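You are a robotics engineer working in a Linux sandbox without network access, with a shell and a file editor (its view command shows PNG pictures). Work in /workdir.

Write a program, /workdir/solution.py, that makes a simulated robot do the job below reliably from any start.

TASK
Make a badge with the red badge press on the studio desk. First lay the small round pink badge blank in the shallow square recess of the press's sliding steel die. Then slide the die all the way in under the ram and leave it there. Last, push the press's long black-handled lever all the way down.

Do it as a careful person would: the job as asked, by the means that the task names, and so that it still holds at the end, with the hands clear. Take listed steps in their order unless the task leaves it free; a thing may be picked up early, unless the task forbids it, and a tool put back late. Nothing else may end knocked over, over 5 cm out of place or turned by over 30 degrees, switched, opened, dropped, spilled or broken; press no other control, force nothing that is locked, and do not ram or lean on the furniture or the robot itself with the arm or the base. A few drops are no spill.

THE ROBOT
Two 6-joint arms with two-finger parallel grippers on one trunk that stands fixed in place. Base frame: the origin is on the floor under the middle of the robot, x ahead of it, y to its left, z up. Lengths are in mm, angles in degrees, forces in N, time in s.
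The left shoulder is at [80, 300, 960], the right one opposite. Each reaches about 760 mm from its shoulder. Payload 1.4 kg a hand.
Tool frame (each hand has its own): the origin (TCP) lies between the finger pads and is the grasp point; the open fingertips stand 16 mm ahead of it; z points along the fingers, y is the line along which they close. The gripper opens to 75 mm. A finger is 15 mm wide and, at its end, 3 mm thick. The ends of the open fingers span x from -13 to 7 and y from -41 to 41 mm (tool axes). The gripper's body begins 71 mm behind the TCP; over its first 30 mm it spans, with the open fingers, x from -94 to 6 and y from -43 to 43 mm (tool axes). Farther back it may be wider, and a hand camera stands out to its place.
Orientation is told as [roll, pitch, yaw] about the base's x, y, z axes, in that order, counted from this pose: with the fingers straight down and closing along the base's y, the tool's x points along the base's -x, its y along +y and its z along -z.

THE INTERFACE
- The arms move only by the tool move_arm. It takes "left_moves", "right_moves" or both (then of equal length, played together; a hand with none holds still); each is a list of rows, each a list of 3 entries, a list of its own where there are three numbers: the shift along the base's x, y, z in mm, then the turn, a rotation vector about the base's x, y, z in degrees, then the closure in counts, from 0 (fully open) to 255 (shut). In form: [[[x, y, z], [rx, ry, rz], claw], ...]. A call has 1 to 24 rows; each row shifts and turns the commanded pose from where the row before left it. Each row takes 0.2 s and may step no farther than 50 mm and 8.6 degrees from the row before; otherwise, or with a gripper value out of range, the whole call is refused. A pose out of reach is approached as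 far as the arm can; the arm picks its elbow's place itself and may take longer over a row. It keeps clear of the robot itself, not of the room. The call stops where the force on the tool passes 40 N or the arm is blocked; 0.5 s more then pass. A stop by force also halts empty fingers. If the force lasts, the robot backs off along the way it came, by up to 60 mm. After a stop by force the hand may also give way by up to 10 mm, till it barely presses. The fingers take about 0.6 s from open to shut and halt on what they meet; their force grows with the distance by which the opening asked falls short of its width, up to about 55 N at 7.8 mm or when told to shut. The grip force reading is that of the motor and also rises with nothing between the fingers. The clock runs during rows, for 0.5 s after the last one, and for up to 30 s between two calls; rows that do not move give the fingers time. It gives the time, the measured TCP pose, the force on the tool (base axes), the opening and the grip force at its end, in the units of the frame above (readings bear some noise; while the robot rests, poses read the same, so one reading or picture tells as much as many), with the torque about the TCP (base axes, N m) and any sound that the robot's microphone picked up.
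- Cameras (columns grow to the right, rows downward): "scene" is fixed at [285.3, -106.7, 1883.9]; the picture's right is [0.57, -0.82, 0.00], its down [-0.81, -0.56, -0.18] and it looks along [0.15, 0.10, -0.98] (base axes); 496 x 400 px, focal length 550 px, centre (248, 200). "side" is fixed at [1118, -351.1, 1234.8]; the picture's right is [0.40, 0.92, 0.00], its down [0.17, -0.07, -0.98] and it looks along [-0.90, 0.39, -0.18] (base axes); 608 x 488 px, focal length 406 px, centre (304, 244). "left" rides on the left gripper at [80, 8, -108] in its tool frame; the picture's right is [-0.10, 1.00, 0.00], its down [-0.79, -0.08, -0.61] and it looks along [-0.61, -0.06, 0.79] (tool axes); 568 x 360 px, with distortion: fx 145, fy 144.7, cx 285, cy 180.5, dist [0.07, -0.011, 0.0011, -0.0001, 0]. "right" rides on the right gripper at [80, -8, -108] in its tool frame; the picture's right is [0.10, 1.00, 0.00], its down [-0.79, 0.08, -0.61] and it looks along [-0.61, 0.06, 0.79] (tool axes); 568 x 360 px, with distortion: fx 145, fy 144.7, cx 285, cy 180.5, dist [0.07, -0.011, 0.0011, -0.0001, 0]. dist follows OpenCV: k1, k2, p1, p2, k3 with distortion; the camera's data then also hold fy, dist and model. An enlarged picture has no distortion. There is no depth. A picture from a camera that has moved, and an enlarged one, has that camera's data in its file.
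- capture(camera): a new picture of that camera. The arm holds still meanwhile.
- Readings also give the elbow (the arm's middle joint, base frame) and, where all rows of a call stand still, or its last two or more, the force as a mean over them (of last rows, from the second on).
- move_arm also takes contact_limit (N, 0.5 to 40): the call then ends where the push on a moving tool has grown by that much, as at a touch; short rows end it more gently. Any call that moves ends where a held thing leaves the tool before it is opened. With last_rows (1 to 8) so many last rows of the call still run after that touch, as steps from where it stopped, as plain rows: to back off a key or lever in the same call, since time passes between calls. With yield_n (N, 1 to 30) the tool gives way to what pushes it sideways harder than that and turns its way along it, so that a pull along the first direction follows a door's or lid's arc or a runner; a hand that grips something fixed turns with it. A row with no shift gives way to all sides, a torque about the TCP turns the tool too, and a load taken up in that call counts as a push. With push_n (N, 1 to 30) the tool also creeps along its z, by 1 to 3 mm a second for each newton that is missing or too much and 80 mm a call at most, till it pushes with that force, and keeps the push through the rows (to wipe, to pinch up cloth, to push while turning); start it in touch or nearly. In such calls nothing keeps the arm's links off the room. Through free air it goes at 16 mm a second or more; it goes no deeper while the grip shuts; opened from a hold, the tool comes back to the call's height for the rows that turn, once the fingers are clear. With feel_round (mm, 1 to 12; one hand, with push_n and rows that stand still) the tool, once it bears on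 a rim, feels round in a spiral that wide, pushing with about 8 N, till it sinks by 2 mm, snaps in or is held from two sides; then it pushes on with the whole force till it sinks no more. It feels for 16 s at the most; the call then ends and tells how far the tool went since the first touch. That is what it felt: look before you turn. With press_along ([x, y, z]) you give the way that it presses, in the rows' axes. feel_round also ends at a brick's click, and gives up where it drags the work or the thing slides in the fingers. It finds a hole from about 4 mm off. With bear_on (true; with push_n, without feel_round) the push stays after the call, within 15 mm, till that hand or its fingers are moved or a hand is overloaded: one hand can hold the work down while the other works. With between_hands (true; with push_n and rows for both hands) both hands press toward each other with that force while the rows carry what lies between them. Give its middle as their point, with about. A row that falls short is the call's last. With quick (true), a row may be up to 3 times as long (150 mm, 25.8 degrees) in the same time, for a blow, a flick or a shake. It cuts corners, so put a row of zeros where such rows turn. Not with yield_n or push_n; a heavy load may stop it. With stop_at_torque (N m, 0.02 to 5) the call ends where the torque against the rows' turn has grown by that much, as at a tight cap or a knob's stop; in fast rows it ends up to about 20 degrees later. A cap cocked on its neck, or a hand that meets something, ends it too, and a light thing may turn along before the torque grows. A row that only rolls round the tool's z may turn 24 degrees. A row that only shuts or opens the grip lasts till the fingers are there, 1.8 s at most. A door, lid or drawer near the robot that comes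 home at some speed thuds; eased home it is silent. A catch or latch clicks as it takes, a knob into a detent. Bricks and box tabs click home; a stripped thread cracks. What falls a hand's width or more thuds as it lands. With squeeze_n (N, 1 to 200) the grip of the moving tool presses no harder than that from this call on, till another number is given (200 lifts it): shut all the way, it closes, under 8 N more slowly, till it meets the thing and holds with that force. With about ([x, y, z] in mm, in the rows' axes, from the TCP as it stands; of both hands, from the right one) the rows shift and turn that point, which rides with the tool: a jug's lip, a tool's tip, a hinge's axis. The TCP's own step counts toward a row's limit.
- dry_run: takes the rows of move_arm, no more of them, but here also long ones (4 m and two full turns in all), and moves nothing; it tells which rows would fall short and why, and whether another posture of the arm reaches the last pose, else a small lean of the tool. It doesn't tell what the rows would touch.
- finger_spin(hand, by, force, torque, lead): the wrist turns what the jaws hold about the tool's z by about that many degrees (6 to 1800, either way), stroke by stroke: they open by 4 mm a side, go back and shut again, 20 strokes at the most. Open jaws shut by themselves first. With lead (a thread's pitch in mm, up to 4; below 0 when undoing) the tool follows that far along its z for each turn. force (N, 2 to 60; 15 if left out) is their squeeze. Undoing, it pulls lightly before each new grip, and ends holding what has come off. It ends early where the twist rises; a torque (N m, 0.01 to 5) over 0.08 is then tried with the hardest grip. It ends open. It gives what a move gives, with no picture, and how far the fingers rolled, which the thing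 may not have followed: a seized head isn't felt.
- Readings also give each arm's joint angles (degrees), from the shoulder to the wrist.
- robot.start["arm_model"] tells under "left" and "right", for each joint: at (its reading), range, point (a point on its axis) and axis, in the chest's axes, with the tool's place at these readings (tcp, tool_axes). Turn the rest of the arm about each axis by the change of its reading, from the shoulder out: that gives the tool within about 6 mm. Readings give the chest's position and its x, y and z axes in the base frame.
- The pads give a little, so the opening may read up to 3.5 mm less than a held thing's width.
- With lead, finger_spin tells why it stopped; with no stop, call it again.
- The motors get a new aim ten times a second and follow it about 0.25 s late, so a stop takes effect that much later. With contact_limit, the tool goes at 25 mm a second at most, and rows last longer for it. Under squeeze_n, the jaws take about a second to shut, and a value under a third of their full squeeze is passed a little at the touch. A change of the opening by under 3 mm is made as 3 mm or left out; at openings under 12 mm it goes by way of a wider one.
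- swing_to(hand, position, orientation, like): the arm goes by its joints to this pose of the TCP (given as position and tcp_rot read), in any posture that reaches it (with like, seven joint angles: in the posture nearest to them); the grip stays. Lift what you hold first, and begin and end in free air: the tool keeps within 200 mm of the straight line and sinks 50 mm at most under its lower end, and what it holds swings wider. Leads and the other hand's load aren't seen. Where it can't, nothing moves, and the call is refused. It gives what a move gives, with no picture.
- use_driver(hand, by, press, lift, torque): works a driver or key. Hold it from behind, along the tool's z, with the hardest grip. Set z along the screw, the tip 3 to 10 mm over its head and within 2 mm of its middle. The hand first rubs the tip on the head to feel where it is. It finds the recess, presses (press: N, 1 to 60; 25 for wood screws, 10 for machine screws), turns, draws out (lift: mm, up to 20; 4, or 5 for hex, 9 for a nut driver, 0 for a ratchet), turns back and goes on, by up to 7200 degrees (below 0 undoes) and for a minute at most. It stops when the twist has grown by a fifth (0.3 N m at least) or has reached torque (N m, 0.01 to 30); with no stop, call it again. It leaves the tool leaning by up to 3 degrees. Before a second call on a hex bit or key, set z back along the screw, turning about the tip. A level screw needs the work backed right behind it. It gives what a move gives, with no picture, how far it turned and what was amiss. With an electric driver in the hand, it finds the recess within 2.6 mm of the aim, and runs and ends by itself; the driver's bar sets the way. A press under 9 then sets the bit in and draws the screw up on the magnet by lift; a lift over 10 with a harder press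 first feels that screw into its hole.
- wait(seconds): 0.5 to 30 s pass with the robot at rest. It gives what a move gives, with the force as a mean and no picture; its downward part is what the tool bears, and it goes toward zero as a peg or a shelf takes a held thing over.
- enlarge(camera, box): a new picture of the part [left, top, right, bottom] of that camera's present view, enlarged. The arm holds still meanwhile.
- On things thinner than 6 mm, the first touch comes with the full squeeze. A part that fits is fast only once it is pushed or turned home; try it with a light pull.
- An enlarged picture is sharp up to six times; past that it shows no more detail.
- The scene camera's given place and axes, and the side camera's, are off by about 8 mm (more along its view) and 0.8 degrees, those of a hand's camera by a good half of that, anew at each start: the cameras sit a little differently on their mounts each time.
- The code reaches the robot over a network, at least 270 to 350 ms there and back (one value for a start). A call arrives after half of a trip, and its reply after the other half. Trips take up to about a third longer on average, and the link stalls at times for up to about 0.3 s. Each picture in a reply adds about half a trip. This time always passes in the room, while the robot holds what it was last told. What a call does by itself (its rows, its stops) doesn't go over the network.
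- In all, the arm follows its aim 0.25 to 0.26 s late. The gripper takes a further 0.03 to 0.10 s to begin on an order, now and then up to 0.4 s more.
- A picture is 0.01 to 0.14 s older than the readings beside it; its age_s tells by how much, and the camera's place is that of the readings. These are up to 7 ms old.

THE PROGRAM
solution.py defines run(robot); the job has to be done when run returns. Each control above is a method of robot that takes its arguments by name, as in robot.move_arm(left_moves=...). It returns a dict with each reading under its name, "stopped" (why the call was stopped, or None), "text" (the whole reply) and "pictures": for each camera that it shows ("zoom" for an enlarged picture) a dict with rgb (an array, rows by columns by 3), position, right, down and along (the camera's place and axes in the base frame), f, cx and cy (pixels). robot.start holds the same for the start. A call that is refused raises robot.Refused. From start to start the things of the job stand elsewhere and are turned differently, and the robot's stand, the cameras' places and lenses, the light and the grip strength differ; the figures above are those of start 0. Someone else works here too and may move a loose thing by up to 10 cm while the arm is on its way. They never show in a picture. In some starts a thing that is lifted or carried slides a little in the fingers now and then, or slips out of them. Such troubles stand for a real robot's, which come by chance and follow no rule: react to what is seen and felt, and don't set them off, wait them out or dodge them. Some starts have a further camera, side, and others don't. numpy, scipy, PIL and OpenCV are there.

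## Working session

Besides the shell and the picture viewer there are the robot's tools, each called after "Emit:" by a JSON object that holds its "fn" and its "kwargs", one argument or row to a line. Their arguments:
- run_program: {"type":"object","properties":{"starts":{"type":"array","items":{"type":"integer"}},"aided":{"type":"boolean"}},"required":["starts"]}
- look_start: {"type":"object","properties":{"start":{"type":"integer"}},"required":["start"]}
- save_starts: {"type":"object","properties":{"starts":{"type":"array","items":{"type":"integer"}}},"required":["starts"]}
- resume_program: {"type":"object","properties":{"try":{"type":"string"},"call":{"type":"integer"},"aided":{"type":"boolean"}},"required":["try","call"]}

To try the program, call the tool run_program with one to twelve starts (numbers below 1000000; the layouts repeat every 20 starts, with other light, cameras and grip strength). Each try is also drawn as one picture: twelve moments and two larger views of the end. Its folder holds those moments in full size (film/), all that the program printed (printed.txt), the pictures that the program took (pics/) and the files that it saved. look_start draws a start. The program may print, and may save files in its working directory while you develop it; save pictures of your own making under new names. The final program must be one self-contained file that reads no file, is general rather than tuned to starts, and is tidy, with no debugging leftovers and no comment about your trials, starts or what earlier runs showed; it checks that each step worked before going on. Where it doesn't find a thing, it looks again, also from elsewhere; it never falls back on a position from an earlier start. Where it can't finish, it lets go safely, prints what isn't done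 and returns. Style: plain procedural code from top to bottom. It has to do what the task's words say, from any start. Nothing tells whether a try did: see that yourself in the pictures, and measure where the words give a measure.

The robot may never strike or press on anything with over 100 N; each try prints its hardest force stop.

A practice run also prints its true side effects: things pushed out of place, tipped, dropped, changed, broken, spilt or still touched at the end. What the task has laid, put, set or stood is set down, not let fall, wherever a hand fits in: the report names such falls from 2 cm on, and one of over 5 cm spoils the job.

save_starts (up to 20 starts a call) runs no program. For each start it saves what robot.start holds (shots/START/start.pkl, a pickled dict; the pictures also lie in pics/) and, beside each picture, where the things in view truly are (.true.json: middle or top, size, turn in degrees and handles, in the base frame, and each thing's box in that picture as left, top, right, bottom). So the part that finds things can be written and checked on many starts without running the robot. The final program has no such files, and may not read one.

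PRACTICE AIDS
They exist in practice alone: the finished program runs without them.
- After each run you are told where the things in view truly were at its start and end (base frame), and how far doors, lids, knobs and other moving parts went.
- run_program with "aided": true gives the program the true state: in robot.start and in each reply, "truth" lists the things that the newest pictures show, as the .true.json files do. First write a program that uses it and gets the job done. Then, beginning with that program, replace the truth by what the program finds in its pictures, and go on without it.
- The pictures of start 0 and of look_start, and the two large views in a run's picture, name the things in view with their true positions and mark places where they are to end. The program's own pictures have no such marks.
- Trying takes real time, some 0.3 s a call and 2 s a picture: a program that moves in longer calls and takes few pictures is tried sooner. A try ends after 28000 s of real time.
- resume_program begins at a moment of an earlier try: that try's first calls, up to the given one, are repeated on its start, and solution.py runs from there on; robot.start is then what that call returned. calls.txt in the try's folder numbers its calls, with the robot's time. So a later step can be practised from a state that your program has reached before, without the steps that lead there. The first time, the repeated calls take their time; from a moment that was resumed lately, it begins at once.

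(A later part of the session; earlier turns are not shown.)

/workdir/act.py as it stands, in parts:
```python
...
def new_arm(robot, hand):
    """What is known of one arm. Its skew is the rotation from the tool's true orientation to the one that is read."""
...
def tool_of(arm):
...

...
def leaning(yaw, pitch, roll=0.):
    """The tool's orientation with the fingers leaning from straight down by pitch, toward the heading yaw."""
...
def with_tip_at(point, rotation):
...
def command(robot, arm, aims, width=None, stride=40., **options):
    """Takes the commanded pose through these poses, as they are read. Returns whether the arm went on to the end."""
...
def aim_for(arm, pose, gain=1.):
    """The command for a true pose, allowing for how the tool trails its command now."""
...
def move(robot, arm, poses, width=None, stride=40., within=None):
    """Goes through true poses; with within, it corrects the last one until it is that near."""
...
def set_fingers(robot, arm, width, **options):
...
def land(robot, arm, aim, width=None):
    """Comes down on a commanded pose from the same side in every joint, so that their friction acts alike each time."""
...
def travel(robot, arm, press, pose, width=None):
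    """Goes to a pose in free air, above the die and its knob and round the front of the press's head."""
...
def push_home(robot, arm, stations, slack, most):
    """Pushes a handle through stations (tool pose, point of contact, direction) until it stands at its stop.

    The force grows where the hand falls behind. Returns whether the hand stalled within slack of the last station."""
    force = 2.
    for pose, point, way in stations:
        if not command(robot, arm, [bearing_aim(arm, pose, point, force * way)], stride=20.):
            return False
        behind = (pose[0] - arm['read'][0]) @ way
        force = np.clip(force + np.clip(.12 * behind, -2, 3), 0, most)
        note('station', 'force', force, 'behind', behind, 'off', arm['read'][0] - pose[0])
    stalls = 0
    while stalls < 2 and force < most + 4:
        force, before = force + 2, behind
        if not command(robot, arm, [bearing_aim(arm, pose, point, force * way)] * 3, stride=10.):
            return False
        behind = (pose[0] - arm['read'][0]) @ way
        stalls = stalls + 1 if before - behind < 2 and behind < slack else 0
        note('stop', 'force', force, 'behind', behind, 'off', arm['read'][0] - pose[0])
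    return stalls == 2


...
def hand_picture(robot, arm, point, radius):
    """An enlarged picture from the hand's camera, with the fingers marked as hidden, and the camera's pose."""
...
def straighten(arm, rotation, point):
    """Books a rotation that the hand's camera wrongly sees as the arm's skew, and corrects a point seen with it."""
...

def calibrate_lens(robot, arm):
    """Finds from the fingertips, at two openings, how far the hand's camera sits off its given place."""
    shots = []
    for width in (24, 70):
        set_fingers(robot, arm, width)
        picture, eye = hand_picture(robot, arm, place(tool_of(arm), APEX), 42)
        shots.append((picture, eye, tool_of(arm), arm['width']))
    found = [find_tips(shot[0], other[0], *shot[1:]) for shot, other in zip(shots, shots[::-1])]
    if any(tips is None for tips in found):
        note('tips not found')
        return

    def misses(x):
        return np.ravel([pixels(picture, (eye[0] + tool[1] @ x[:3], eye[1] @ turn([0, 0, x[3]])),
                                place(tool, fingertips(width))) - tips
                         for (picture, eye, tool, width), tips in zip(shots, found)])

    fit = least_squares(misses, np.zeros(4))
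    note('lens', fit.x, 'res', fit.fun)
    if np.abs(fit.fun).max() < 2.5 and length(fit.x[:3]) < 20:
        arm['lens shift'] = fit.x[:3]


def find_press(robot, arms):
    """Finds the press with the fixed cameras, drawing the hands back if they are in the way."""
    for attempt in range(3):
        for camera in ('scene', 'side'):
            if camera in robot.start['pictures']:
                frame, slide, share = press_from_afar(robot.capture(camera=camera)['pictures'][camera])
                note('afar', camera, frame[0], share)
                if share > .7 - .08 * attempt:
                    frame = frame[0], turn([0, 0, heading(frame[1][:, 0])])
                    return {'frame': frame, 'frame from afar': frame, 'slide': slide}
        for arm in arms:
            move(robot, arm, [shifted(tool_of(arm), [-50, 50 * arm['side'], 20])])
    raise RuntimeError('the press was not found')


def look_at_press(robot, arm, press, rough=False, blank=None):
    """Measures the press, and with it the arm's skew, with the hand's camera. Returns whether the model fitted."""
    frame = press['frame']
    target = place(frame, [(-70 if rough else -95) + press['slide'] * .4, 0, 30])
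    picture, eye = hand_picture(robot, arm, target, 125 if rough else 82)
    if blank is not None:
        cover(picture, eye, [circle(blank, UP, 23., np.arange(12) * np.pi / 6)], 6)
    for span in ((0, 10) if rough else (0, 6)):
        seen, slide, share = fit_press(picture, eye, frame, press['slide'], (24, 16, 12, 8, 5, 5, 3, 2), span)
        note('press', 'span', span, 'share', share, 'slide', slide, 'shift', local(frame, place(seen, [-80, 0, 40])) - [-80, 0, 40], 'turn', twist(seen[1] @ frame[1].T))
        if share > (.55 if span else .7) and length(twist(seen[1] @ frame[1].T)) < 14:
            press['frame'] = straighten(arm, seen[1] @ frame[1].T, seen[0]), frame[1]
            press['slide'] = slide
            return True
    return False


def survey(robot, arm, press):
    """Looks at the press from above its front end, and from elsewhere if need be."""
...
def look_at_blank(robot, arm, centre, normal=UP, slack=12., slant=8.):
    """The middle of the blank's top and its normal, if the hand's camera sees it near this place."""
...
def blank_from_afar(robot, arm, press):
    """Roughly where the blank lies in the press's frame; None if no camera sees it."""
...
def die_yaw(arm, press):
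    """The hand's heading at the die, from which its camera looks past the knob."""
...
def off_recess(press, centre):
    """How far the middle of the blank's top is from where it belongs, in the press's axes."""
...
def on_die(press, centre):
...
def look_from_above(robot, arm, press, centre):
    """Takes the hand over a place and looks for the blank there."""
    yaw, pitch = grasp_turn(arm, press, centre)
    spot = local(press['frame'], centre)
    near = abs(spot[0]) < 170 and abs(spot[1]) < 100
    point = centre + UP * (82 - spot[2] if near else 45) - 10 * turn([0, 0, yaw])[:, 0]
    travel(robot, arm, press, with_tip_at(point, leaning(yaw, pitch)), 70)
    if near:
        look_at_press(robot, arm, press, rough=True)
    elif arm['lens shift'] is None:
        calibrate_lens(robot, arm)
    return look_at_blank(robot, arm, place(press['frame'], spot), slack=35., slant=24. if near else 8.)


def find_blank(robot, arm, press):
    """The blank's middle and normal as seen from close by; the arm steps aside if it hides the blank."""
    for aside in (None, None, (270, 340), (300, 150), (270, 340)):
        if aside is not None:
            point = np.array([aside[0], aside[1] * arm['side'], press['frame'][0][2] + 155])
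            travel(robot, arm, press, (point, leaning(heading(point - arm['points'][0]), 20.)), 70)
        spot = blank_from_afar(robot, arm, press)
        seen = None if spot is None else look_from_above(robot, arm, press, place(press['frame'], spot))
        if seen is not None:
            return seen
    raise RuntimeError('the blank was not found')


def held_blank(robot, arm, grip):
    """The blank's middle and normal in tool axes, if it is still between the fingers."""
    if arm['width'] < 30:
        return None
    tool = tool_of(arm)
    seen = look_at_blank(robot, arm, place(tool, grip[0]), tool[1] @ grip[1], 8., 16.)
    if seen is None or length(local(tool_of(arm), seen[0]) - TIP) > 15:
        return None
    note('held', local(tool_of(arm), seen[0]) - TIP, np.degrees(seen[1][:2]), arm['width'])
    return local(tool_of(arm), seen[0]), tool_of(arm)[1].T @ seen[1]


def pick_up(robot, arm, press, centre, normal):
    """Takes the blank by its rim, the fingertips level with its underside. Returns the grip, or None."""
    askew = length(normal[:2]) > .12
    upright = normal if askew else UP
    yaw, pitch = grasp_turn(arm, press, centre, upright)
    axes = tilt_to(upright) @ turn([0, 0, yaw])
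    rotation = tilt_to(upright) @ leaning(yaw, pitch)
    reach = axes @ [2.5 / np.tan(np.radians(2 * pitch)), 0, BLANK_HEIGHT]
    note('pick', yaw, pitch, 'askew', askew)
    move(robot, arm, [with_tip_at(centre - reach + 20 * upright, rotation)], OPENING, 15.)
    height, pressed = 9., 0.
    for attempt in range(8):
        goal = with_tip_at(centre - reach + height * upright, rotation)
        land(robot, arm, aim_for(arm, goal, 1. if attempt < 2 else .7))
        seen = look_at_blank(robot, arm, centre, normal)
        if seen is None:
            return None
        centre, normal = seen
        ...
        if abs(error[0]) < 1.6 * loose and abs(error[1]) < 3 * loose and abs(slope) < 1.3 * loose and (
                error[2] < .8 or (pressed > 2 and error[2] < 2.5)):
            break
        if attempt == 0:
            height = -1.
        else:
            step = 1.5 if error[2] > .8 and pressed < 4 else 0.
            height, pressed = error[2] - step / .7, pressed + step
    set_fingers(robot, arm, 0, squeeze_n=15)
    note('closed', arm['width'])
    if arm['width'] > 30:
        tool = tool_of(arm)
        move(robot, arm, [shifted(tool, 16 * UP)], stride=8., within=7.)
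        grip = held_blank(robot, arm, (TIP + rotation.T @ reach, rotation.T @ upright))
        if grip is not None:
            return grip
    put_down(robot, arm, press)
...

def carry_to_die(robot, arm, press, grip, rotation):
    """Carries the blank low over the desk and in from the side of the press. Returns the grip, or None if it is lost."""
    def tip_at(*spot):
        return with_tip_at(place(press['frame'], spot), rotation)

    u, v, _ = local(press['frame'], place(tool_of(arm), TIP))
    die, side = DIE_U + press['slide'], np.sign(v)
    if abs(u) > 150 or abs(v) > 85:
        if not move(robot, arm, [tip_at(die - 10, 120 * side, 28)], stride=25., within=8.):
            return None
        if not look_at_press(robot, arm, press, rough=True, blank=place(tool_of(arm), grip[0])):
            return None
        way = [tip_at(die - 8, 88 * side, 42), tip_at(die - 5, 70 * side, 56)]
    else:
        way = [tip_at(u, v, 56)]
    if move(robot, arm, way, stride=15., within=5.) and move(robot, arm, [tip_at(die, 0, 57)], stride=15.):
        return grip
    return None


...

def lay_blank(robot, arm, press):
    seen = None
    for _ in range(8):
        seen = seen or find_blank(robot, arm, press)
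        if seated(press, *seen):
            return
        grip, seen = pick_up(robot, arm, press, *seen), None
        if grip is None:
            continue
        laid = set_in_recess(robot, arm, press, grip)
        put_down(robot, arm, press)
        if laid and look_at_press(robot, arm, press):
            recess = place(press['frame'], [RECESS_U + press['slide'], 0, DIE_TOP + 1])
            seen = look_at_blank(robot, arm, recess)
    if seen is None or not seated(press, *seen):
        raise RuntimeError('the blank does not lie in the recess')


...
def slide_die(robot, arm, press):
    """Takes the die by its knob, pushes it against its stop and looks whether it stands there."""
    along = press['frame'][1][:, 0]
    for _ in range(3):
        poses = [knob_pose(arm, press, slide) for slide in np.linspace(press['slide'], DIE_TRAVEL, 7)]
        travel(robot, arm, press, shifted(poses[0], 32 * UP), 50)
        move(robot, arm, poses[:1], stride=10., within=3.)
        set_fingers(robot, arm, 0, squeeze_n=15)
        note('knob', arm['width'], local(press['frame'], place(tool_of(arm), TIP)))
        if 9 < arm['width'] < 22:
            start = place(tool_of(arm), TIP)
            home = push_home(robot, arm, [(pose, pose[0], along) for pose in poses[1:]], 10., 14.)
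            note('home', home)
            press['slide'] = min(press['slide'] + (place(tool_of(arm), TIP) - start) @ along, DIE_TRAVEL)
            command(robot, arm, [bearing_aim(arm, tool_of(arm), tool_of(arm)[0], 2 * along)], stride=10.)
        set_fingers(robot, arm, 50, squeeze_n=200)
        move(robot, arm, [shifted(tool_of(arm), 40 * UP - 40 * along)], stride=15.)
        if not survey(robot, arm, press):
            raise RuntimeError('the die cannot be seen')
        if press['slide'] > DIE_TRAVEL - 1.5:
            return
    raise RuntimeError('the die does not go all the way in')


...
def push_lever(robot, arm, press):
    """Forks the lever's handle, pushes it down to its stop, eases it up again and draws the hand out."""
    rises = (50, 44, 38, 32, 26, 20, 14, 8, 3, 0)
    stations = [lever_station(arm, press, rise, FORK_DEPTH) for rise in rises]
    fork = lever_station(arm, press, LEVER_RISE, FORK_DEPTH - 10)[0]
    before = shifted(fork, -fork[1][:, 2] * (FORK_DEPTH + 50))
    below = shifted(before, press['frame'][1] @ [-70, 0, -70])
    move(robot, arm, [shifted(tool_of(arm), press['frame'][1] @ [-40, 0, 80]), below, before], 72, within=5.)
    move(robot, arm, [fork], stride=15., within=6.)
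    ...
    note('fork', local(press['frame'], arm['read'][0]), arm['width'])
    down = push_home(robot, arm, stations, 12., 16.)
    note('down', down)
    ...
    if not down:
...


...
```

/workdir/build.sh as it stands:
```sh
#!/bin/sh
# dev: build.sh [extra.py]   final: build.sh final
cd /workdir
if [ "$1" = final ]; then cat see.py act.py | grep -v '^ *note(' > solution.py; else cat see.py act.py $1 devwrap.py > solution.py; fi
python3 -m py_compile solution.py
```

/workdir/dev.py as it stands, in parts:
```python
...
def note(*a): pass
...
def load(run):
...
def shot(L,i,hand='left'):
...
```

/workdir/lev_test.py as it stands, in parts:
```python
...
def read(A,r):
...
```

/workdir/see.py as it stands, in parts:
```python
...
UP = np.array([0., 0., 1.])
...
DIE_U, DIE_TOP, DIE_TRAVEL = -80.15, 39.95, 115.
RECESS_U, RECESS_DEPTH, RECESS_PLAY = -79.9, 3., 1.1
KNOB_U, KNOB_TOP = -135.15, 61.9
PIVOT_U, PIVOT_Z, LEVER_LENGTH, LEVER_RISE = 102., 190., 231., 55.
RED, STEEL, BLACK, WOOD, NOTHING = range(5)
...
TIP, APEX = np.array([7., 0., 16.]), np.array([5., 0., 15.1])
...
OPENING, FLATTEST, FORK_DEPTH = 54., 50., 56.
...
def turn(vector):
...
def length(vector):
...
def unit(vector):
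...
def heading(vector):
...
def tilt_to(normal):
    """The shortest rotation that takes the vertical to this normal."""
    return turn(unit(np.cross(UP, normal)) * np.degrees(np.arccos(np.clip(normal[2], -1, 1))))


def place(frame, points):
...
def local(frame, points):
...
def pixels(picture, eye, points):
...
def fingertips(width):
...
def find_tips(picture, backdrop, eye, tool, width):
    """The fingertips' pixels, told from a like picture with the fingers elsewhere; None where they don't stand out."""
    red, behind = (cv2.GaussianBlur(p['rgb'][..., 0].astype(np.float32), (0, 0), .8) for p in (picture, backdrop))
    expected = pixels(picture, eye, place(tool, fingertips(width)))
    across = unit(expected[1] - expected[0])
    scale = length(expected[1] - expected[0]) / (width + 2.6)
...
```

```bash
cd /workdir && python3 - <<'E'
s=open('see.py').read()
s=s.replace("""    return turn(unit(np.cross(UP, normal)) * np.degrees(np.arccos(np.clip(normal[2], -1, 1))))
""","""    axis = np.cross(UP, normal)
    return turn(axis / max(length(axis), 1e-15) * np.degrees(np.arctan2(length(axis), normal[2])))
""")
s=s.replace("PIVOT_U, PIVOT_Z, LEVER_LENGTH, LEVER_RISE = 102., 190., 231., 55.","PIVOT_U, PIVOT_Z, LEVER_LENGTH = 102., 190., 231.\nLEVER_UP, LEVER_DOWN = 55., 3.8  # the lever's rise at rest, and with the ram on the blank")
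s=s.replace("""    expected = pixels(picture, eye, place(tool, fingertips(width)))
""","""    behind = cv2.erode(behind, np.ones((9, 9)))
    expected = pixels(picture, eye, place(tool, fingertips(width)))
""")
open('see.py','w').write(s)

s=open('act.py').read()
def rep(a,b,n=1):
    global s
    assert s.count(a)>=1,a
    s=s.replace(a,b)
def between(a,b,new):
    global s
    i=s.index(a);j=s.index(b,i);s=s[:i]+new+s[j:]
rep("""    force = 2.
    for pose""","""    arm['aim'], force = arm['read'], 2.
    for pose""")
rep("while stalls < 2 and","while stalls < 3 and");rep("return stalls == 2","return stalls == 3")
between("def calibrate_lens","def find_press",'''def calibrate_lens(robot, arm, widths):
    """Finds from the fingertips, at two openings, how far the hand's camera sits off its given place."""
    if arm['lens shift'] is not None:
        return
    shots = []
    for width in widths:
        command(robot, arm, [arm['aim']] * 2, width)
        picture, eye = hand_picture(robot, arm, place(tool_of(arm), APEX), 42)
        shots.append((picture, eye, tool_of(arm), arm['width']))
    found = [find_tips(shot[0], other[0], *shot[1:]) for shot, other in zip(shots, shots[::-1])]
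    note('tips', found[0] is not None, found[1] is not None)
    if any(tips is None for tips in found):
        return

    def misses(x):
        return np.ravel([pixels(picture, (eye[0] + tool[1] @ x[:3], eye[1] @ turn([0, 0, x[3]])),
                                place(tool, fingertips(width))) - tips
                         for (picture, eye, tool, width), tips in zip(shots, found)])

    fit = least_squares(misses, np.zeros(4))
    note('lens', fit.x, 'res', fit.fun)
    if np.abs(fit.fun).max() < 2.5 and length(fit.x[:3]) < 20:
        arm['lens shift'] = fit.x[:3]


''')
rep("""        calibrate_lens(robot, arm)
    return look""","""        calibrate_lens(robot, arm, (24, 70))
    return look""")
rep("    elif arm['lens shift'] is None:\n","    else:\n")
rep("return {'frame': frame, 'frame from afar': frame, 'slide': slide}","return {'frame': frame, 'frame from afar': frame, 'slide': slide, 'surveyed': False}")
rep("""            press['slide'] = slide
            return True""","""            press['slide'], press['surveyed'] = slide, True
            return True""")
rep("for span in ((0, 10) if rough else (0, 6)):","for span in (0, 10 if rough else 6) if press['surveyed'] else (10,):")
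rep("if share > (.55 if span else .7) and","if share > (.62 if span else .7) and")
between("def find_blank","def held_blank",'''def find_blank(robot, arm, press):
    """The blank's middle and normal as seen from close by; the arm steps aside if it hides the blank."""
    for aside in (None, None, (270, 340), (300, 150), (270, 340)):
        if aside is not None:
            point = np.array([aside[0], aside[1] * arm['side'], press['frame'][0][2] + 155])
            travel(robot, arm, press, (point, leaning(heading(point - arm['points'][0]), 20.)), 70)
            press.update(find_press(robot, [arm]))
        spot = blank_from_afar(robot, arm, press)
        if (press['surveyed'] or survey(robot, arm, press)) and spot is not None:
            seen = look_from_above(robot, arm, press, place(press['frame'], spot))
            if seen is not None:
                return seen
    raise RuntimeError('the blank was not found')


''')
between("    move(robot, arm, [with_tip_at(centre - reach + 20","    set_fingers(robot, arm, 0, squeeze_n=15)",'''    move(robot, arm, [with_tip_at(centre - reach + 22 * upright, rotation)], OPENING, 15., within=6.)
    calibrate_lens(robot, arm, (14, OPENING))
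    aim, pressed = aim_for(arm, with_tip_at(centre - reach + 6 * upright, rotation)), 0.
    for attempt in range(8):
        land(robot, arm, aim)
        seen = look_at_blank(robot, arm, centre, normal)
        if seen is None:
            return None
        centre, normal = seen
        if not askew and not on_die(press, centre) and length(normal[:2]) < .06:
            centre, normal = straighten(arm, tilt_to(normal), centre), UP
        error = (place(tool_of(arm), TIP) - (centre - reach)) @ axes
        slope = np.degrees(tool_of(arm)[1][:, 1] @ upright)
        note('grasp error', error, 'slope', slope)
        if (np.abs([error[0] / 1.6, error[1] / 3, slope / 1.3]).max() < 1 + attempt / 8
                and error[2] < (.9 if pressed < 3 else 2.5)):
            break
        lower = error[2] if attempt < 2 or error[2] > 3 else np.clip(error[2], -1, 1.5 * (pressed < 4))
        pressed += lower * (attempt > 0 and error[2] <= 3)
        aim = aim_for(arm, with_tip_at(centre - reach + (error[2] - lower) * upright, rotation))
''')
between("def carry_to_die","def lay_blank",'''def carry_to_die(robot, arm, press, rotation):
    """Carries the blank low over the desk and in from the side of the press. Returns whether nothing stopped it."""
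    def tip_at(spot, turned=tool_of(arm)[1]):
        return with_tip_at(place(press['frame'], spot), turned)

    u, v, _ = local(press['frame'], place(tool_of(arm), TIP))
    die, side = DIE_U + press['slide'], np.sign(v)
    if abs(u) > 150 or abs(v) > 85:
        way = [tip_at([-125, 115 * side, 26]), tip_at([-110, 88 * side, 42]), tip_at([-100, 70 * side, 56])]
    else:
        way = [tip_at([u, v, 56])]
    return (move(robot, arm, way, stride=20., within=5.)
            and move(robot, arm, [tip_at([die - 5, 0, 57], rotation)], stride=15.))


def set_in_recess(robot, arm, press, grip):
    """Lands the blank until it hangs just over the recess, and lets go. Returns whether it got that far."""
    rotation = leaning(die_yaw(arm, press), np.degrees(np.arccos(-grip[1][2] if False else -tool_of(arm)[1][2, 2])))
    going = carry_to_die(robot, arm, press, rotation)
    for attempt in range(24):
        grip = held_blank(robot, arm, grip) if going else None
        if grip is None or not look_at_press(robot, arm, press, blank=place(tool_of(arm), grip[0])):
            return False
        tool = tool_of(arm)
        error = off_recess(press, place(tool, grip[0]))[:2]
        gap = local(press['frame'], place(tool, TIP))[2] - DIE_TOP
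        note('place error', error, 'gap', gap, 'slope', np.degrees(tool[1][2, 1]))
        if np.abs(error).max() < .55 + .02 * attempt and gap < 4:
            set_fingers(robot, arm, OPENING)
            return True
        spot = place(press['frame'], [RECESS_U + press['slide'], 0, DIE_TOP + (2.3 if attempt else 4.)])
        goal = spot - rotation @ grip[0] * [1, 1, 0] - rotation @ TIP * UP, rotation
        going = land(robot, arm, aim_for(arm, goal, 1. if attempt < 2 or length(error) > 2.5 else .6))
    return False


''')
rep("-grip[1][2] if False else ","")
rep("rises = (50, 44, 38, 32, 26, 20, 14, 8, 3, 0)\n","rises = np.linspace(LEVER_UP, LEVER_DOWN, 10)[1:]\n")
rep("LEVER_RISE","LEVER_UP")
rep("""    if not survey(robot, arm, press):
        raise RuntimeError('the hand camera does not see the press')
    lay_blank""","""    lay_blank""")
rep("push_home(robot, arm, stations, 12., 16.)","push_home(robot, arm, stations, 12., 17.)")
open('act.py','w').write(s)
E
./build.sh; python3 - <<'E'
from dev import *
for run,pairs in (('013_start0',((13,15),(52,54))),('010_start0',((9,11),))):
  L=load(run)
  for pr in pairs:
    sh=[]
    for i in pr:
        p,e,arm=shot(L,i);sh.append((p,e,tool_of(arm),arm['width']))
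    for a,b in zip(sh,sh[::-1]):
        print(a[3],(find_tips(a[0],b[0],*a[1:])-pixels(a[0],a[1],place(a[2],fingertips(a[3])))).ravel())
E
cat > x_spring.py <<'E'

def run(robot):
    arm = new_arm(robot, 'left') if 'arm_model' in robot.start else None
    for k in range(3): robot.move_arm(left_moves=[[[10, -6, 28], [0, 0, 0], 150]])
    for k in range(2): robot.move_arm(left_moves=[[[0, 0, 0], [0, 0, 0], 0]])
    for k in range(8):
        r = robot.move_arm(left_moves=[[[0, 0, 8], [0, 0, 0], 0]]); note(r['left_position'], [t['now'] for t in r['truth'] if t['name'] == 'badge press lever'])
E
sed -i '/new_arm/d' x_spring.py; ./build.sh x_spring.py
```

```text
24.6 [ 7.03 -0.81  8.02 -2.02]
69.8 [ 8.18  0.23  6.67 -2.87]
24.6 [ 7.44 -0.84  7.77 -2.08]
69.8 [ 7.67 -0.65  6.61 -2.87]
24.6 [ 6.81 -1.71  7.93 -2.01]
69.8 [ 7.79 -0.66  6.57 -2.86]
```

Emit:
{"fn": "resume_program", "kwargs": {
  "try": "013_start0",
  "call": 223,
  "aided": true
}}

```text
start 0: the program ran to its end; ended at 304 s after 13 calls; force stops 0; side effects: badger lever is still touched; picture: runs/014_start0/film.png
truly, at the start (base frame, mm): badge blank middle [556.0, 42.0, 747.0], turned 167.0 degrees; badge press die cup top [502.0, -78.0, 782.0], turned -135.0 degrees; badge press die middle [499.0, -75.0, 774.0], slid to 0.0 (shut 0.0, open 115.0); badge press lever middle [558.0, -133.0, 1084.0], turned to -0.0 degrees (shut 0.0, open 55.0); plectrum middle [354.0, -126.0, 746.0], turned -135.0 degrees; badge press ram middle [583.0, -159.0, 845.0], slid to 0.0 (shut 0.0, open 29.0); badge press middle [559.0, -134.0, 840.0], turned -135.0 degrees; near monitor speaker middle [799.0, 279.0, 960.0], turned -14.0 degrees; speaker wedge middle [793.0, 254.0,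 781.0], turned -14.0 degrees; space bar middle [768.0, -474.0, 764.0], slid to -0.0 (shut 0.0, open 2.0); keyboard pitch wheel middle [752.0, -56.0, 804.0], turned to -0.0 degrees (shut -40.0, open 40.0); keyboard modulation wheel middle [767.0, -71.0, 804.0], turned to -0.0 degrees (shut -40.0, open 40.0); c two key middle [784.0, -93.0, 798.0], slid to -0.0 (shut 0.0, open 9.0); d two key middle [796.0, -116.0, 798.0], slid to -0.0 (shut 0.0, open 9.0)
truly, at the end (base frame, mm): badge blank middle [584.0, -159.0, 784.0], turned 36.0 degrees; badge press die cup top [583.0, -159.0, 782.0], turned -135.0 degrees; badge press die middle [580.0, -156.0, 774.0], slid to 115.0 (shut 0.0, open 115.0); badge press lever middle [506.0, -82.0, 977.0], turned to 41.9 degrees (shut 0.0, open 55.0); badge press ram middle [583.0, -159.0, 823.0], slid to 22.1 (shut 0.0, open 29.0); badge press middle [559.0, -134.0, 840.0], turned -135.0 degrees; plectrum middle [354.0, -126.0, 746.0], turned -135.0 degrees; keyboard pitch wheel middle [752.0, -56.0, 804.0], turned to -0.0 degrees (shut -40.0, open 40.0); keyboard modulation wheel middle [767.0, -71.0, 804.0], turned to -0.0 degrees (shut -40.0, open 40.0); c two key middle [784.0, -93.0, 798.0], slid to -0.0 (shut 0.0, open 9.0); d two key middle [796.0, -116.0, 798.0], slid to -0.0 (shut 0.0, open 9.0); c sharp two key middle [815.0, -81.0, 804.0], slid to -0.0 (shut 0.0, open 9.0); e two key middle [819.0, -129.0, 798.0], slid to -0.0 (shut 0.0, open 9.0); d sharp two key middle [832.0, -98.0, 804.0], slid to -0.0 (shut 0.0, open 9.0); f two key middle [834.0, -143.0, 798.0], slid to -0.0 (shut 0.0, open 9.0); space bar middle [768.0, -474.0, 764.0], slid to -0.0 (shut 0.0, open 2.0)
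truly, parts that move: badge press die slides from 0 (shut) to 115 (open) mm: 0 at the start, 0 to 115 on the way, 115 at the end; badge press lever turns from 0 (shut) to 55 (open) degrees: -0 at the start, -0 to 51.2 on the way, 41.9 at the end; badge press ram slides from 0 (shut) to 29 (open) mm: 0 at the start, 0 to 27 on the way, 22.1 at the end; space bar slides from 0 (shut) to 2 (open) mm: -0 at the start, -0 to -0 on the way, -0 at the end; keyboard pitch wheel turns from -40 (shut) to 40 (open) degrees: -0 at the start, -0 to -0 on the way, -0 at the end; keyboard modulation wheel turns from -40 (shut) to 40 (open) degrees: -0 at the start, -0 to -0 on the way, -0 at the end; c two key slides from 0 (shut) to 9 (open) mm: -0 at the start, -0 to -0 on the way, -0 at the end; d two key slides from 0 (shut) to 9 (open) mm: -0 at the start, -0 to -0 on the way, -0 at the end
```

```bash
cd /workdir && cat runs/014_start0/out.txt | cut -c1-150; ./build.sh
```

```text
#1   truth 291.40 [583.0, -159.0, 784.0] 0 115.00 51.00 [559.0, -134.0, 840.0]
#2   truth 292.40 [583.0, -159.0, 784.0] 0 115.00 46.40 [559.0, -134.0, 840.0]
#3   !! ['left hand out of reach, approached as far as the arm can: row 1 (row 1: joint 4 at its end (1 is at the shoulder); short by 31.0 mm and 0.0 
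#3   truth 293.40 [584.0, -159.0, 784.0] 0 115.00 49.60 [559.0, -134.0, 840.0]
#4   truth 294.70 [584.0, -159.0, 784.0] 0 115.00 46.80 [559.0, -134.0, 840.0]
#5   truth 295.70 [584.0, -159.0, 784.0] 0 115.00 46.40 [559.0, -134.0, 840.0]
#6   truth 296.70 [584.0, -159.0, 784.0] 0 115.00 45.30 [559.0, -134.0, 840.0]
#6 [445.8, -54.1, 917.9] [45.3]
#7   !! ['left hand out of reach, approached as far as the arm can: row 1 (row 1: joint 4 at its end (1 is at the shoulder); short by 8.0 mm and 0.0 d
#7   truth 297.70 [584.0, -159.0, 784.0] 0 115.00 44.90 [559.0, -134.0, 840.0]
#7 [446.1, -54.6, 919.0] [44.9]
#8   truth 298.70 [584.0, -159.0, 784.0] 0 115.00 43.60 [559.0, -134.0, 840.0]
#8 [445.9, -54.2, 916.8] [43.6]
#9   !! ['left hand out of reach, approached as far as the arm can: row 1 (row 1: joint 4 at its end (1 is at the shoulder); short by 9.0 mm and 0.0 d
#9   truth 299.70 [584.0, -159.0, 784.0] 0 115.00 45.20 [559.0, -134.0, 840.0]
#9 [448.0, -56.3, 919.7] [45.2]
#10   truth 300.80 [584.0, -159.0, 784.0] 0 115.00 43.30 [559.0, -134.0, 840.0]
#10 [450.2, -59.5, 926.6] [43.3]
#11   !! ['left hand out of reach, approached as far as the arm can: row 1 (row 1: joint 4 at its end (1 is at the shoulder); short by 9.0 mm and 0.0 
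#11 [450.5, -59.2, 926.9] [43.3]
#12   truth 302.90 [584.0, -159.0, 784.0] 0 115.00 42.10 [559.0, -134.0, 840.0]
#12 [452.2, -60.3, 932.0] [42.1]
#13   !! ['left hand out of reach, approached as far as the arm can: row 1 (row 1: joint 4 at its end (1 is at the shoulder); short by 9.0 mm and 0.0 
#13   truth 303.90 [584.0, -159.0, 784.0] 0 115.00 41.90 [559.0, -134.0, 840.0]
#13 [453.2, -61.3, 932.6] [41.9]
```

```bash
cd /workdir && cat > x_spring.py <<'E'

def run(robot):
    robot.move_arm(left_moves=[[[9, -5, 20], [0, 0, 0], 150]] * 2 + [[[0, 0, 0], [0, 0, 0], 0]] * 3)
    for k in range(6):
        r = robot.move_arm(left_moves=[[[-18, 18, 12], [-1.5, -1.5, 0], 0]] * 2); note(r['left_position'], [t['now'] for t in r['truth'] if t['name'] == 'badge press lever'])
E
./build.sh x_spring.py
```

```text
(no output)
```

Emit:
{"fn": "resume_program", "kwargs": {
  "try": "013_start0",
  "call": 223,
  "aided": true
}}

```text
start 0: the program ran to its end; ended at 300 s after 7 calls; force stops 0; side effects: badger was pushed out of place; picture: runs/015_start0/film.png
truly, at the start (base frame, mm): badge blank middle [556.0, 42.0, 747.0], turned 167.0 degrees; badge press die cup top [502.0, -78.0, 782.0], turned -135.0 degrees; badge press die middle [499.0, -75.0, 774.0], slid to 0.0 (shut 0.0, open 115.0); badge press lever middle [558.0, -133.0, 1084.0], turned to -0.0 degrees (shut 0.0, open 55.0); plectrum middle [354.0, -126.0, 746.0], turned -135.0 degrees; badge press ram middle [583.0, -159.0, 845.0], slid to 0.0 (shut 0.0, open 29.0); badge press middle [559.0, -134.0, 840.0], turned -135.0 degrees; near monitor speaker middle [799.0, 279.0, 960.0], turned -14.0 degrees; speaker wedge middle [793.0, 254.0, 781.0], turned -14.0 degrees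; space bar middle [768.0, -474.0, 764.0], slid to -0.0 (shut 0.0, open 2.0); keyboard pitch wheel middle [752.0, -56.0, 804.0], turned to -0.0 degrees (shut -40.0, open 40.0); keyboard modulation wheel middle [767.0, -71.0, 804.0], turned to -0.0 degrees (shut -40.0, open 40.0); c two key middle [784.0, -93.0, 798.0], slid to -0.0 (shut 0.0, open 9.0); d two key middle [796.0, -116.0, 798.0], slid to -0.0 (shut 0.0, open 9.0)
truly, at the end (base frame, mm): badge blank middle [529.0, -120.0, 784.0], turned 31.0 degrees; badge press die cup top [528.0, -120.0, 782.0], turned -139.0 degrees; badge press die middle [525.0, -116.0, 774.0], slid to 114.9 (shut 0.0, open 115.0); badge press lever middle [505.0, -92.0, 1084.0], turned to -0.0 degrees (shut 0.0, open 55.0); plectrum middle [354.0, -126.0, 746.0], turned -135.0 degrees; badge press ram middle [528.0, -120.0, 845.0], slid to 0.0 (shut 0.0, open 29.0); badge press middle [505.0, -93.0, 840.0], turned -139.0 degrees; space bar middle [768.0, -474.0, 764.0], slid to -0.0 (shut 0.0, open 2.0); keyboard pitch wheel middle [752.0, -56.0, 804.0], turned to -0.0 degrees (shut -40.0, open 40.0); keyboard modulation wheel middle [767.0, -71.0, 804.0], turned to -0.0 degrees (shut -40.0, open 40.0); c two key middle [784.0, -93.0, 798.0], slid to -0.0 (shut 0.0, open 9.0); d two key middle [796.0, -116.0, 798.0], slid to -0.0 (shut 0.0, open 9.0)
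truly, parts that move: badge press die slides from 0 (shut) to 115 (open) mm: 0 at the start, 0 to 115 on the way, 114.9 at the end; badge press lever turns from 0 (shut) to 55 (open) degrees: -0 at the start, -0 to 51.2 on the way, -0 at the end; badge press ram slides from 0 (shut) to 29 (open) mm: 0 at the start, 0 to 27 on the way, 0 at the end; space bar slides from 0 (shut) to 2 (open) mm: -0 at the start, -0 to -0 on the way, -0 at the end; keyboard pitch wheel turns from -40 (shut) to 40 (open) degrees: -0 at the start, -0 to -0 on the way, -0 at the end; keyboard modulation wheel turns from -40 (shut) to 40 (open) degrees: -0 at the start, -0 to -0 on the way, -0 at the end; c two key slides from 0 (shut) to 9 (open) mm: -0 at the start, -0 to -0 on the way, -0 at the end; d two key slides from 0 (shut) to 9 (open) mm: -0 at the start, -0 to -0 on the way, -0 at the end
```

```bash
cd /workdir && cat runs/015_start0/out.txt | cut -c1-110; ./build.sh
```

```text
#2 [448.4, -57.0, 916.1] [44.4]
#3 [437.1, -50.4, 945.9] [38.2]
#4 [396.4, -15.5, 979.1] [37.5]
#5 [308.2, 79.1, 948.7] [-0.0]
#6 [271.2, 116.3, 974.2] [-0.0]
#7 [234.7, 151.9, 999.8] [-0.0]
```

Emit:
{"fn": "run_program", "kwargs": {
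  "starts": [2,11,12,8],
  "aided": true
}}

```text
start 2: the program ran to its end; ended at 129 s after 85 calls; force stops 0; side effects: none; picture: runs/016_start2/film.png
truly, at the start (base frame, mm): badge blank middle [405.0, 434.0, 747.0], turned 153.0 degrees; badge press die cup top [360.0, 300.0, 782.0], turned -90.0 degrees; badge press die middle [355.0, 300.0, 774.0], slid to 0.0 (shut 0.0, open 115.0); badge press lever middle [439.0, 300.0, 1084.0], turned to -0.0 degrees (shut 0.0, open 55.0); plectrum middle [290.0, 161.0, 746.0], turned -90.0 degrees; badge press ram middle [475.0, 300.0, 845.0], slid to 0.0 (shut 0.0, open 29.0); badge press middle [440.0, 300.0, 840.0], turned -90.0 degrees; keyboard pitch wheel middle [521.0, 492.0, 804.0], turned to -0.0 degrees (shut -40.0, open 40.0); keyboard modulation wheel middle [542.0, 492.0, 804.0], turned to -0.0 degrees (shut -40.0, open 40.0); c two key middle [570.0, 488.0, 798.0], slid to -0.0 (shut 0.0, open 9.0); d two key middle [595.0, 481.0, 798.0], slid to -0.0 (shut 0.0, open 9.0); c sharp two key middle [584.0, 519.0, 804.0], slid to -0.0 (shut 0.0, open 9.0); e two key middle [620.0, 488.0, 798.0], slid to -0.0 (shut 0.0, open 9.0); d sharp two key middle [607.0, 519.0, 804.0], slid to -0.0 (shut 0.0, open 9.0); f two key middle [641.0, 488.0, 798.0], slid to -0.0 (shut 0.0, open 9.0); g two key middle [666.0, 481.0, 798.0], slid to -0.0 (shut 0.0, open 9.0)
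truly, at the end (base frame, mm): badge blank middle [476.0, 300.0, 784.0], turned 115.0 degrees; badge press die cup top [475.0, 300.0, 782.0], turned -90.0 degrees; badge press die middle [471.0, 300.0, 774.0], slid to 115.0 (shut 0.0, open 115.0); badge press lever middle [439.0, 300.0, 1084.0], turned to -0.0 degrees (shut 0.0, open 55.0); badge press ram middle [475.0, 300.0, 845.0], slid to 0.0 (shut 0.0, open 29.0); badge press middle [440.0, 300.0, 840.0], turned -90.0 degrees; plectrum middle [290.0, 161.0, 746.0], turned -90.0 degrees; keyboard pitch wheel middle [521.0, 492.0, 804.0], turned to -0.0 degrees (shut -40.0, open 40.0); keyboard modulation wheel middle [542.0, 492.0, 804.0], turned to -0.0 degrees (shut -40.0, open 40.0); c two key middle [570.0, 488.0, 798.0], slid to -0.0 (shut 0.0, open 9.0)
truly, parts that move: badge press die slides from 0 (shut) to 115 (open) mm: 0 at the start, 0 to 115 on the way, 115 at the end; badge press lever turns from 0 (shut) to 55 (open) degrees: -0 at the start, -0 to 51.1 on the way, -0 at the end; badge press ram slides from 0 (shut) to 29 (open) mm: 0 at the start, 0 to 27 on the way, 0 at the end; keyboard pitch wheel turns from -40 (shut) to 40 (open) degrees: -0 at the start, -0 to -0 on the way, -0 at the end; keyboard modulation wheel turns from -40 (shut) to 40 (open) degrees: -0 at the start, -0 to -0 on the way, -0 at the end; c two key slides from 0 (shut) to 9 (open) mm: -0 at the start, -0 to -0 on the way, -0 at the end; d two key slides from 0 (shut) to 9 (open) mm: -0 at the start, -0 to -0 on the way, -0 at the end; c sharp two key slides from 0 (shut) to 9 (open) mm: -0 at the start, -0 to -0 on the way, -0 at the end
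done

start 11: the program ran to its end; ended at 274 s after 201 calls; force stops 0; side effects: none; picture: runs/016_start11/film.png
truly, at the start (base frame, mm): badge blank middle [628.0, 181.0, 747.0], turned 128.0 degrees; badge press die cup top [573.0, -78.0, 782.0], turned -135.0 degrees; badge press die middle [570.0, -75.0, 774.0], slid to 0.0 (shut 0.0, open 115.0); badge press lever middle [628.0, -133.0, 1084.0], turned to -0.0 degrees (shut 0.0, open 55.0); plectrum middle [425.0, -126.0, 746.0], turned -135.0 degrees; badge press ram middle [654.0, -159.0, 845.0], slid to 0.0 (shut 0.0, open 29.0); badge press middle [629.0, -134.0, 840.0], turned -135.0 degrees
truly, at the end (base frame, mm): badge blank middle [653.0, -159.0, 784.0], turned 71.0 degrees; badge press die cup top [654.0, -159.0, 782.0], turned -135.0 degrees; badge press die middle [651.0, -156.0, 774.0], slid to 115.0 (shut 0.0, open 115.0); badge press lever middle [628.0, -134.0, 1084.0], turned to -0.0 degrees (shut 0.0, open 55.0); plectrum middle [425.0, -126.0, 746.0], turned -135.0 degrees; badge press ram middle [654.0, -159.0, 845.0], slid to 0.0 (shut 0.0, open 29.0); badge press middle [629.0, -134.0, 840.0], turned -135.0 degrees; keyboard pitch wheel middle [822.0, -56.0, 804.0], turned to -0.0 degrees (shut -40.0, open 40.0); keyboard modulation wheel middle [837.0, -71.0, 804.0], turned to -0.0 degrees (shut -40.0, open 40.0); c two key middle [855.0, -93.0, 798.0], slid to -0.0 (shut 0.0, open 9.0)
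truly, parts that move: badge press die slides from 0 (shut) to 115 (open) mm: 0 at the start, 0 to 115 on the way, 115 at the end; badge press lever turns from 0 (shut) to 55 (open) degrees: -0 at the start, -0 to 51.2 on the way, -0 at the end; badge press ram slides from 0 (shut) to 29 (open) mm: 0 at the start, 0 to 27 on the way, 0 at the end; keyboard pitch wheel turns from -40 (shut) to 40 (open) degrees: -0 at the start, -0 to -0 on the way, -0 at the end; keyboard modulation wheel turns from -40 (shut) to 40 (open) degrees: -0 at the start, -0 to -0 on the way, -0 at the end; c two key slides from 0 (shut) to 9 (open) mm: -0 at the start, -0 to -0 on the way, -0 at the end; d two key slides from 0 (shut) to 9 (open) mm: -0 at the start, -0 to -0 on the way, -0 at the end; c sharp two key slides from 0 (shut) to 9 (open) mm: -0 at the start, -0 to -0 on the way, -0 at the end
done

start 12: the program ran to its end; ended at 401 s after 316 calls; force stops 37, the hardest at 71 N; side effects: none; picture: runs/016_start12/film.png
truly, at the start (base frame, mm): badge blank middle [562.0, 6.0, 747.0], turned -161.0 degrees; badge press die cup top [467.0, -113.0, 782.0], turned -135.0 degrees; badge press die middle [463.0, -110.0, 774.0], slid to 0.0 (shut 0.0, open 115.0); badge press lever middle [522.0, -169.0, 1084.0], turned to -0.0 degrees (shut 0.0, open 55.0); badge press ram middle [548.0, -194.0, 845.0], slid to 0.0 (shut 0.0, open 29.0); badge press middle [523.0, -170.0, 840.0], turned -135.0 degrees; plectrum middle [319.0, -162.0, 746.0], turned -135.0 degrees; near monitor speaker middle [764.0, 244.0, 960.0], turned -14.0 degrees; speaker wedge middle [757.0, 218.0, 781.0], turned -14.0 degrees; keyboard pitch wheel middle [716.0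, -91.0, 804.0], turned to -0.0 degrees (shut -40.0, open 40.0); keyboard modulation wheel middle [731.0, -106.0, 804.0], turned to -0.0 degrees (shut -40.0, open 40.0); c two key middle [748.0, -129.0, 798.0], slid to -0.0 (shut 0.0, open 9.0); d two key middle [761.0, -152.0, 798.0], slid to -0.0 (shut 0.0, open 9.0); space bar middle [732.0, -509.0, 764.0], slid to -0.0 (shut 0.0, open 2.0); e two key middle [784.0, -164.0, 798.0], slid to -0.0 (shut 0.0, open 9.0); f two key middle [798.0, -178.0, 798.0], slid to -0.0 (shut 0.0, open 9.0)
truly, at the end (base frame, mm): badge blank middle [548.0, -195.0, 784.0], turned 161.0 degrees; badge press die cup top [548.0, -195.0, 782.0], turned -135.0 degrees; badge press die middle [545.0, -192.0, 774.0], slid to 115.0 (shut 0.0, open 115.0); badge press lever middle [522.0, -169.0, 1084.0], turned to -0.0 degrees (shut 0.0, open 55.0); badge press ram middle [548.0, -195.0, 845.0], slid to 0.0 (shut 0.0, open 29.0); badge press middle [523.0, -170.0, 840.0], turned -135.0 degrees; plectrum middle [319.0, -162.0, 746.0], turned -135.0 degrees; keyboard pitch wheel middle [716.0, -91.0, 804.0], turned to -0.0 degrees (shut -40.0, open 40.0); keyboard modulation wheel middle [731.0, -106.0, 804.0], turned to -0.0 degrees (shut -40.0, open 40.0); c two key middle [748.0, -129.0, 798.0], slid to -0.0 (shut 0.0, open 9.0); d two key middle [761.0, -152.0, 798.0], slid to -0.0 (shut 0.0, open 9.0); space bar middle [732.0, -509.0, 764.0], slid to -0.0 (shut 0.0, open 2.0); e two key middle [784.0, -164.0, 798.0], slid to -0.0 (shut 0.0, open 9.0); f two key middle [798.0, -178.0, 798.0], slid to -0.0 (shut 0.0, open 9.0); c sharp two key middle [780.0, -116.0, 804.0], slid to -0.0 (shut 0.0, open 9.0); g two key middle [811.0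, -201.0, 798.0], slid to -0.0 (shut 0.0, open 9.0)
truly, parts that move: badge press die slides from 0 (shut) to 115 (open) mm: 0 at the start, 0 to 115 on the way, 115 at the end; badge press lever turns from 0 (shut) to 55 (open) degrees: -0 at the start, -0 to 51.1 on the way, -0 at the end; badge press ram slides from 0 (shut) to 29 (open) mm: 0 at the start, 0 to 27 on the way, 0 at the end; keyboard pitch wheel turns from -40 (shut) to 40 (open) degrees: -0 at the start, -0 to -0 on the way, -0 at the end; keyboard modulation wheel turns from -40 (shut) to 40 (open) degrees: -0 at the start, -0 to -0 on the way, -0 at the end; c two key slides from 0 (shut) to 9 (open) mm: -0 at the start, -0 to -0 on the way, -0 at the end; d two key slides from 0 (shut) to 9 (open) mm: -0 at the start, -0 to -0 on the way, -0 at the end; space bar slides from 0 (shut) to 2 (open) mm: -0 at the start, -0 to -0 on the way, -0 at the end
done

start 8: the program ran to its end; ended at 241 s after 173 calls; force stops 0; side effects: none; picture: runs/016_start8/film.png
truly, at the start (base frame, mm): badge blank middle [468.0, -18.0, 747.0], turned -36.0 degrees; badge press die cup top [502.0, -148.0, 782.0], turned -135.0 degrees; badge press die middle [499.0, -145.0, 774.0], slid to 0.0 (shut 0.0, open 115.0); badge press lever middle [558.0, -204.0, 1084.0], turned to -0.0 degrees (shut 0.0, open 55.0); plectrum middle [354.0, -197.0, 746.0], turned -135.0 degrees; badge press ram middle [583.0, -230.0, 845.0], slid to 0.0 (shut 0.0, open 29.0); badge press middle [559.0, -205.0, 840.0], turned -135.0 degrees; keyboard pitch wheel middle [752.0, -127.0, 804.0], turned to -0.0 degrees (shut -40.0, open 40.0); keyboard modulation wheel middle [767.0, -141.0, 804.0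], turned to -0.0 degrees (shut -40.0, open 40.0); near monitor speaker middle [799.0, 209.0, 960.0], turned -14.0 degrees; c two key middle [784.0, -164.0, 798.0], slid to -0.0 (shut 0.0, open 9.0); d two key middle [796.0, -187.0, 798.0], slid to -0.0 (shut 0.0, open 9.0); speaker wedge middle [793.0, 183.0, 781.0], turned -14.0 degrees; e two key middle [819.0, -199.0, 798.0], slid to -0.0 (shut 0.0, open 9.0)
truly, at the end (base frame, mm): badge blank middle [581.0, -230.0, 784.0], turned -63.0 degrees; badge press die cup top [583.0, -230.0, 782.0], turned -135.0 degrees; badge press die middle [580.0, -227.0, 774.0], slid to 115.0 (shut 0.0, open 115.0); badge press lever middle [558.0, -204.0, 1084.0], turned to -0.0 degrees (shut 0.0, open 55.0); plectrum middle [354.0, -197.0, 746.0], turned -135.0 degrees; badge press ram middle [583.0, -230.0, 845.0], slid to 0.0 (shut 0.0, open 29.0); badge press middle [559.0, -205.0, 840.0], turned -135.0 degrees; keyboard pitch wheel middle [752.0, -127.0, 804.0], turned to -0.0 degrees (shut -40.0, open 40.0); keyboard modulation wheel middle [767.0, -141.0, 804.0], turned to -0.0 degrees (shut -40.0, open 40.0); c two key middle [784.0, -164.0, 798.0], slid to -0.0 (shut 0.0, open 9.0); d two key middle [796.0, -187.0, 798.0], slid to -0.0 (shut 0.0, open 9.0); e two key middle [819.0, -199.0, 798.0], slid to -0.0 (shut 0.0, open 9.0)
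truly, parts that move: badge press die slides from 0 (shut) to 115 (open) mm: 0 at the start, 0 to 115 on the way, 115 at the end; badge press lever turns from 0 (shut) to 55 (open) degrees: -0 at the start, -0 to 51 on the way, -0 at the end; badge press ram slides from 0 (shut) to 29 (open) mm: 0 at the start, 0 to 26.9 on the way, 0 at the end; keyboard pitch wheel turns from -40 (shut) to 40 (open) degrees: -0 at the start, -0 to -0 on the way, -0 at the end; keyboard modulation wheel turns from -40 (shut) to 40 (open) degrees: -0 at the start, -0 to -0 on the way, -0 at the end; c two key slides from 0 (shut) to 9 (open) mm: -0 at the start, -0 to -0 on the way, -0 at the end; d two key slides from 0 (shut) to 9 (open) mm: -0 at the start, -0 to -0 on the way, -0 at the end; e two key slides from 0 (shut) to 9 (open) mm: -0 at the start, -0 to -0 on the way, -0 at the end
         ~~~~^^^^^^^^^^^^^
  File "solution.py", line 1054, in run
    push_lever(robot, arm, press)
    ~~~~~~~~~~^^^^^^^^^^^^^^^^^^^
  File "solution.py", line 1045, in push_lever
    raise RuntimeError('the lever does not go all the way down')
RuntimeError: the lever does not go all the way down
```

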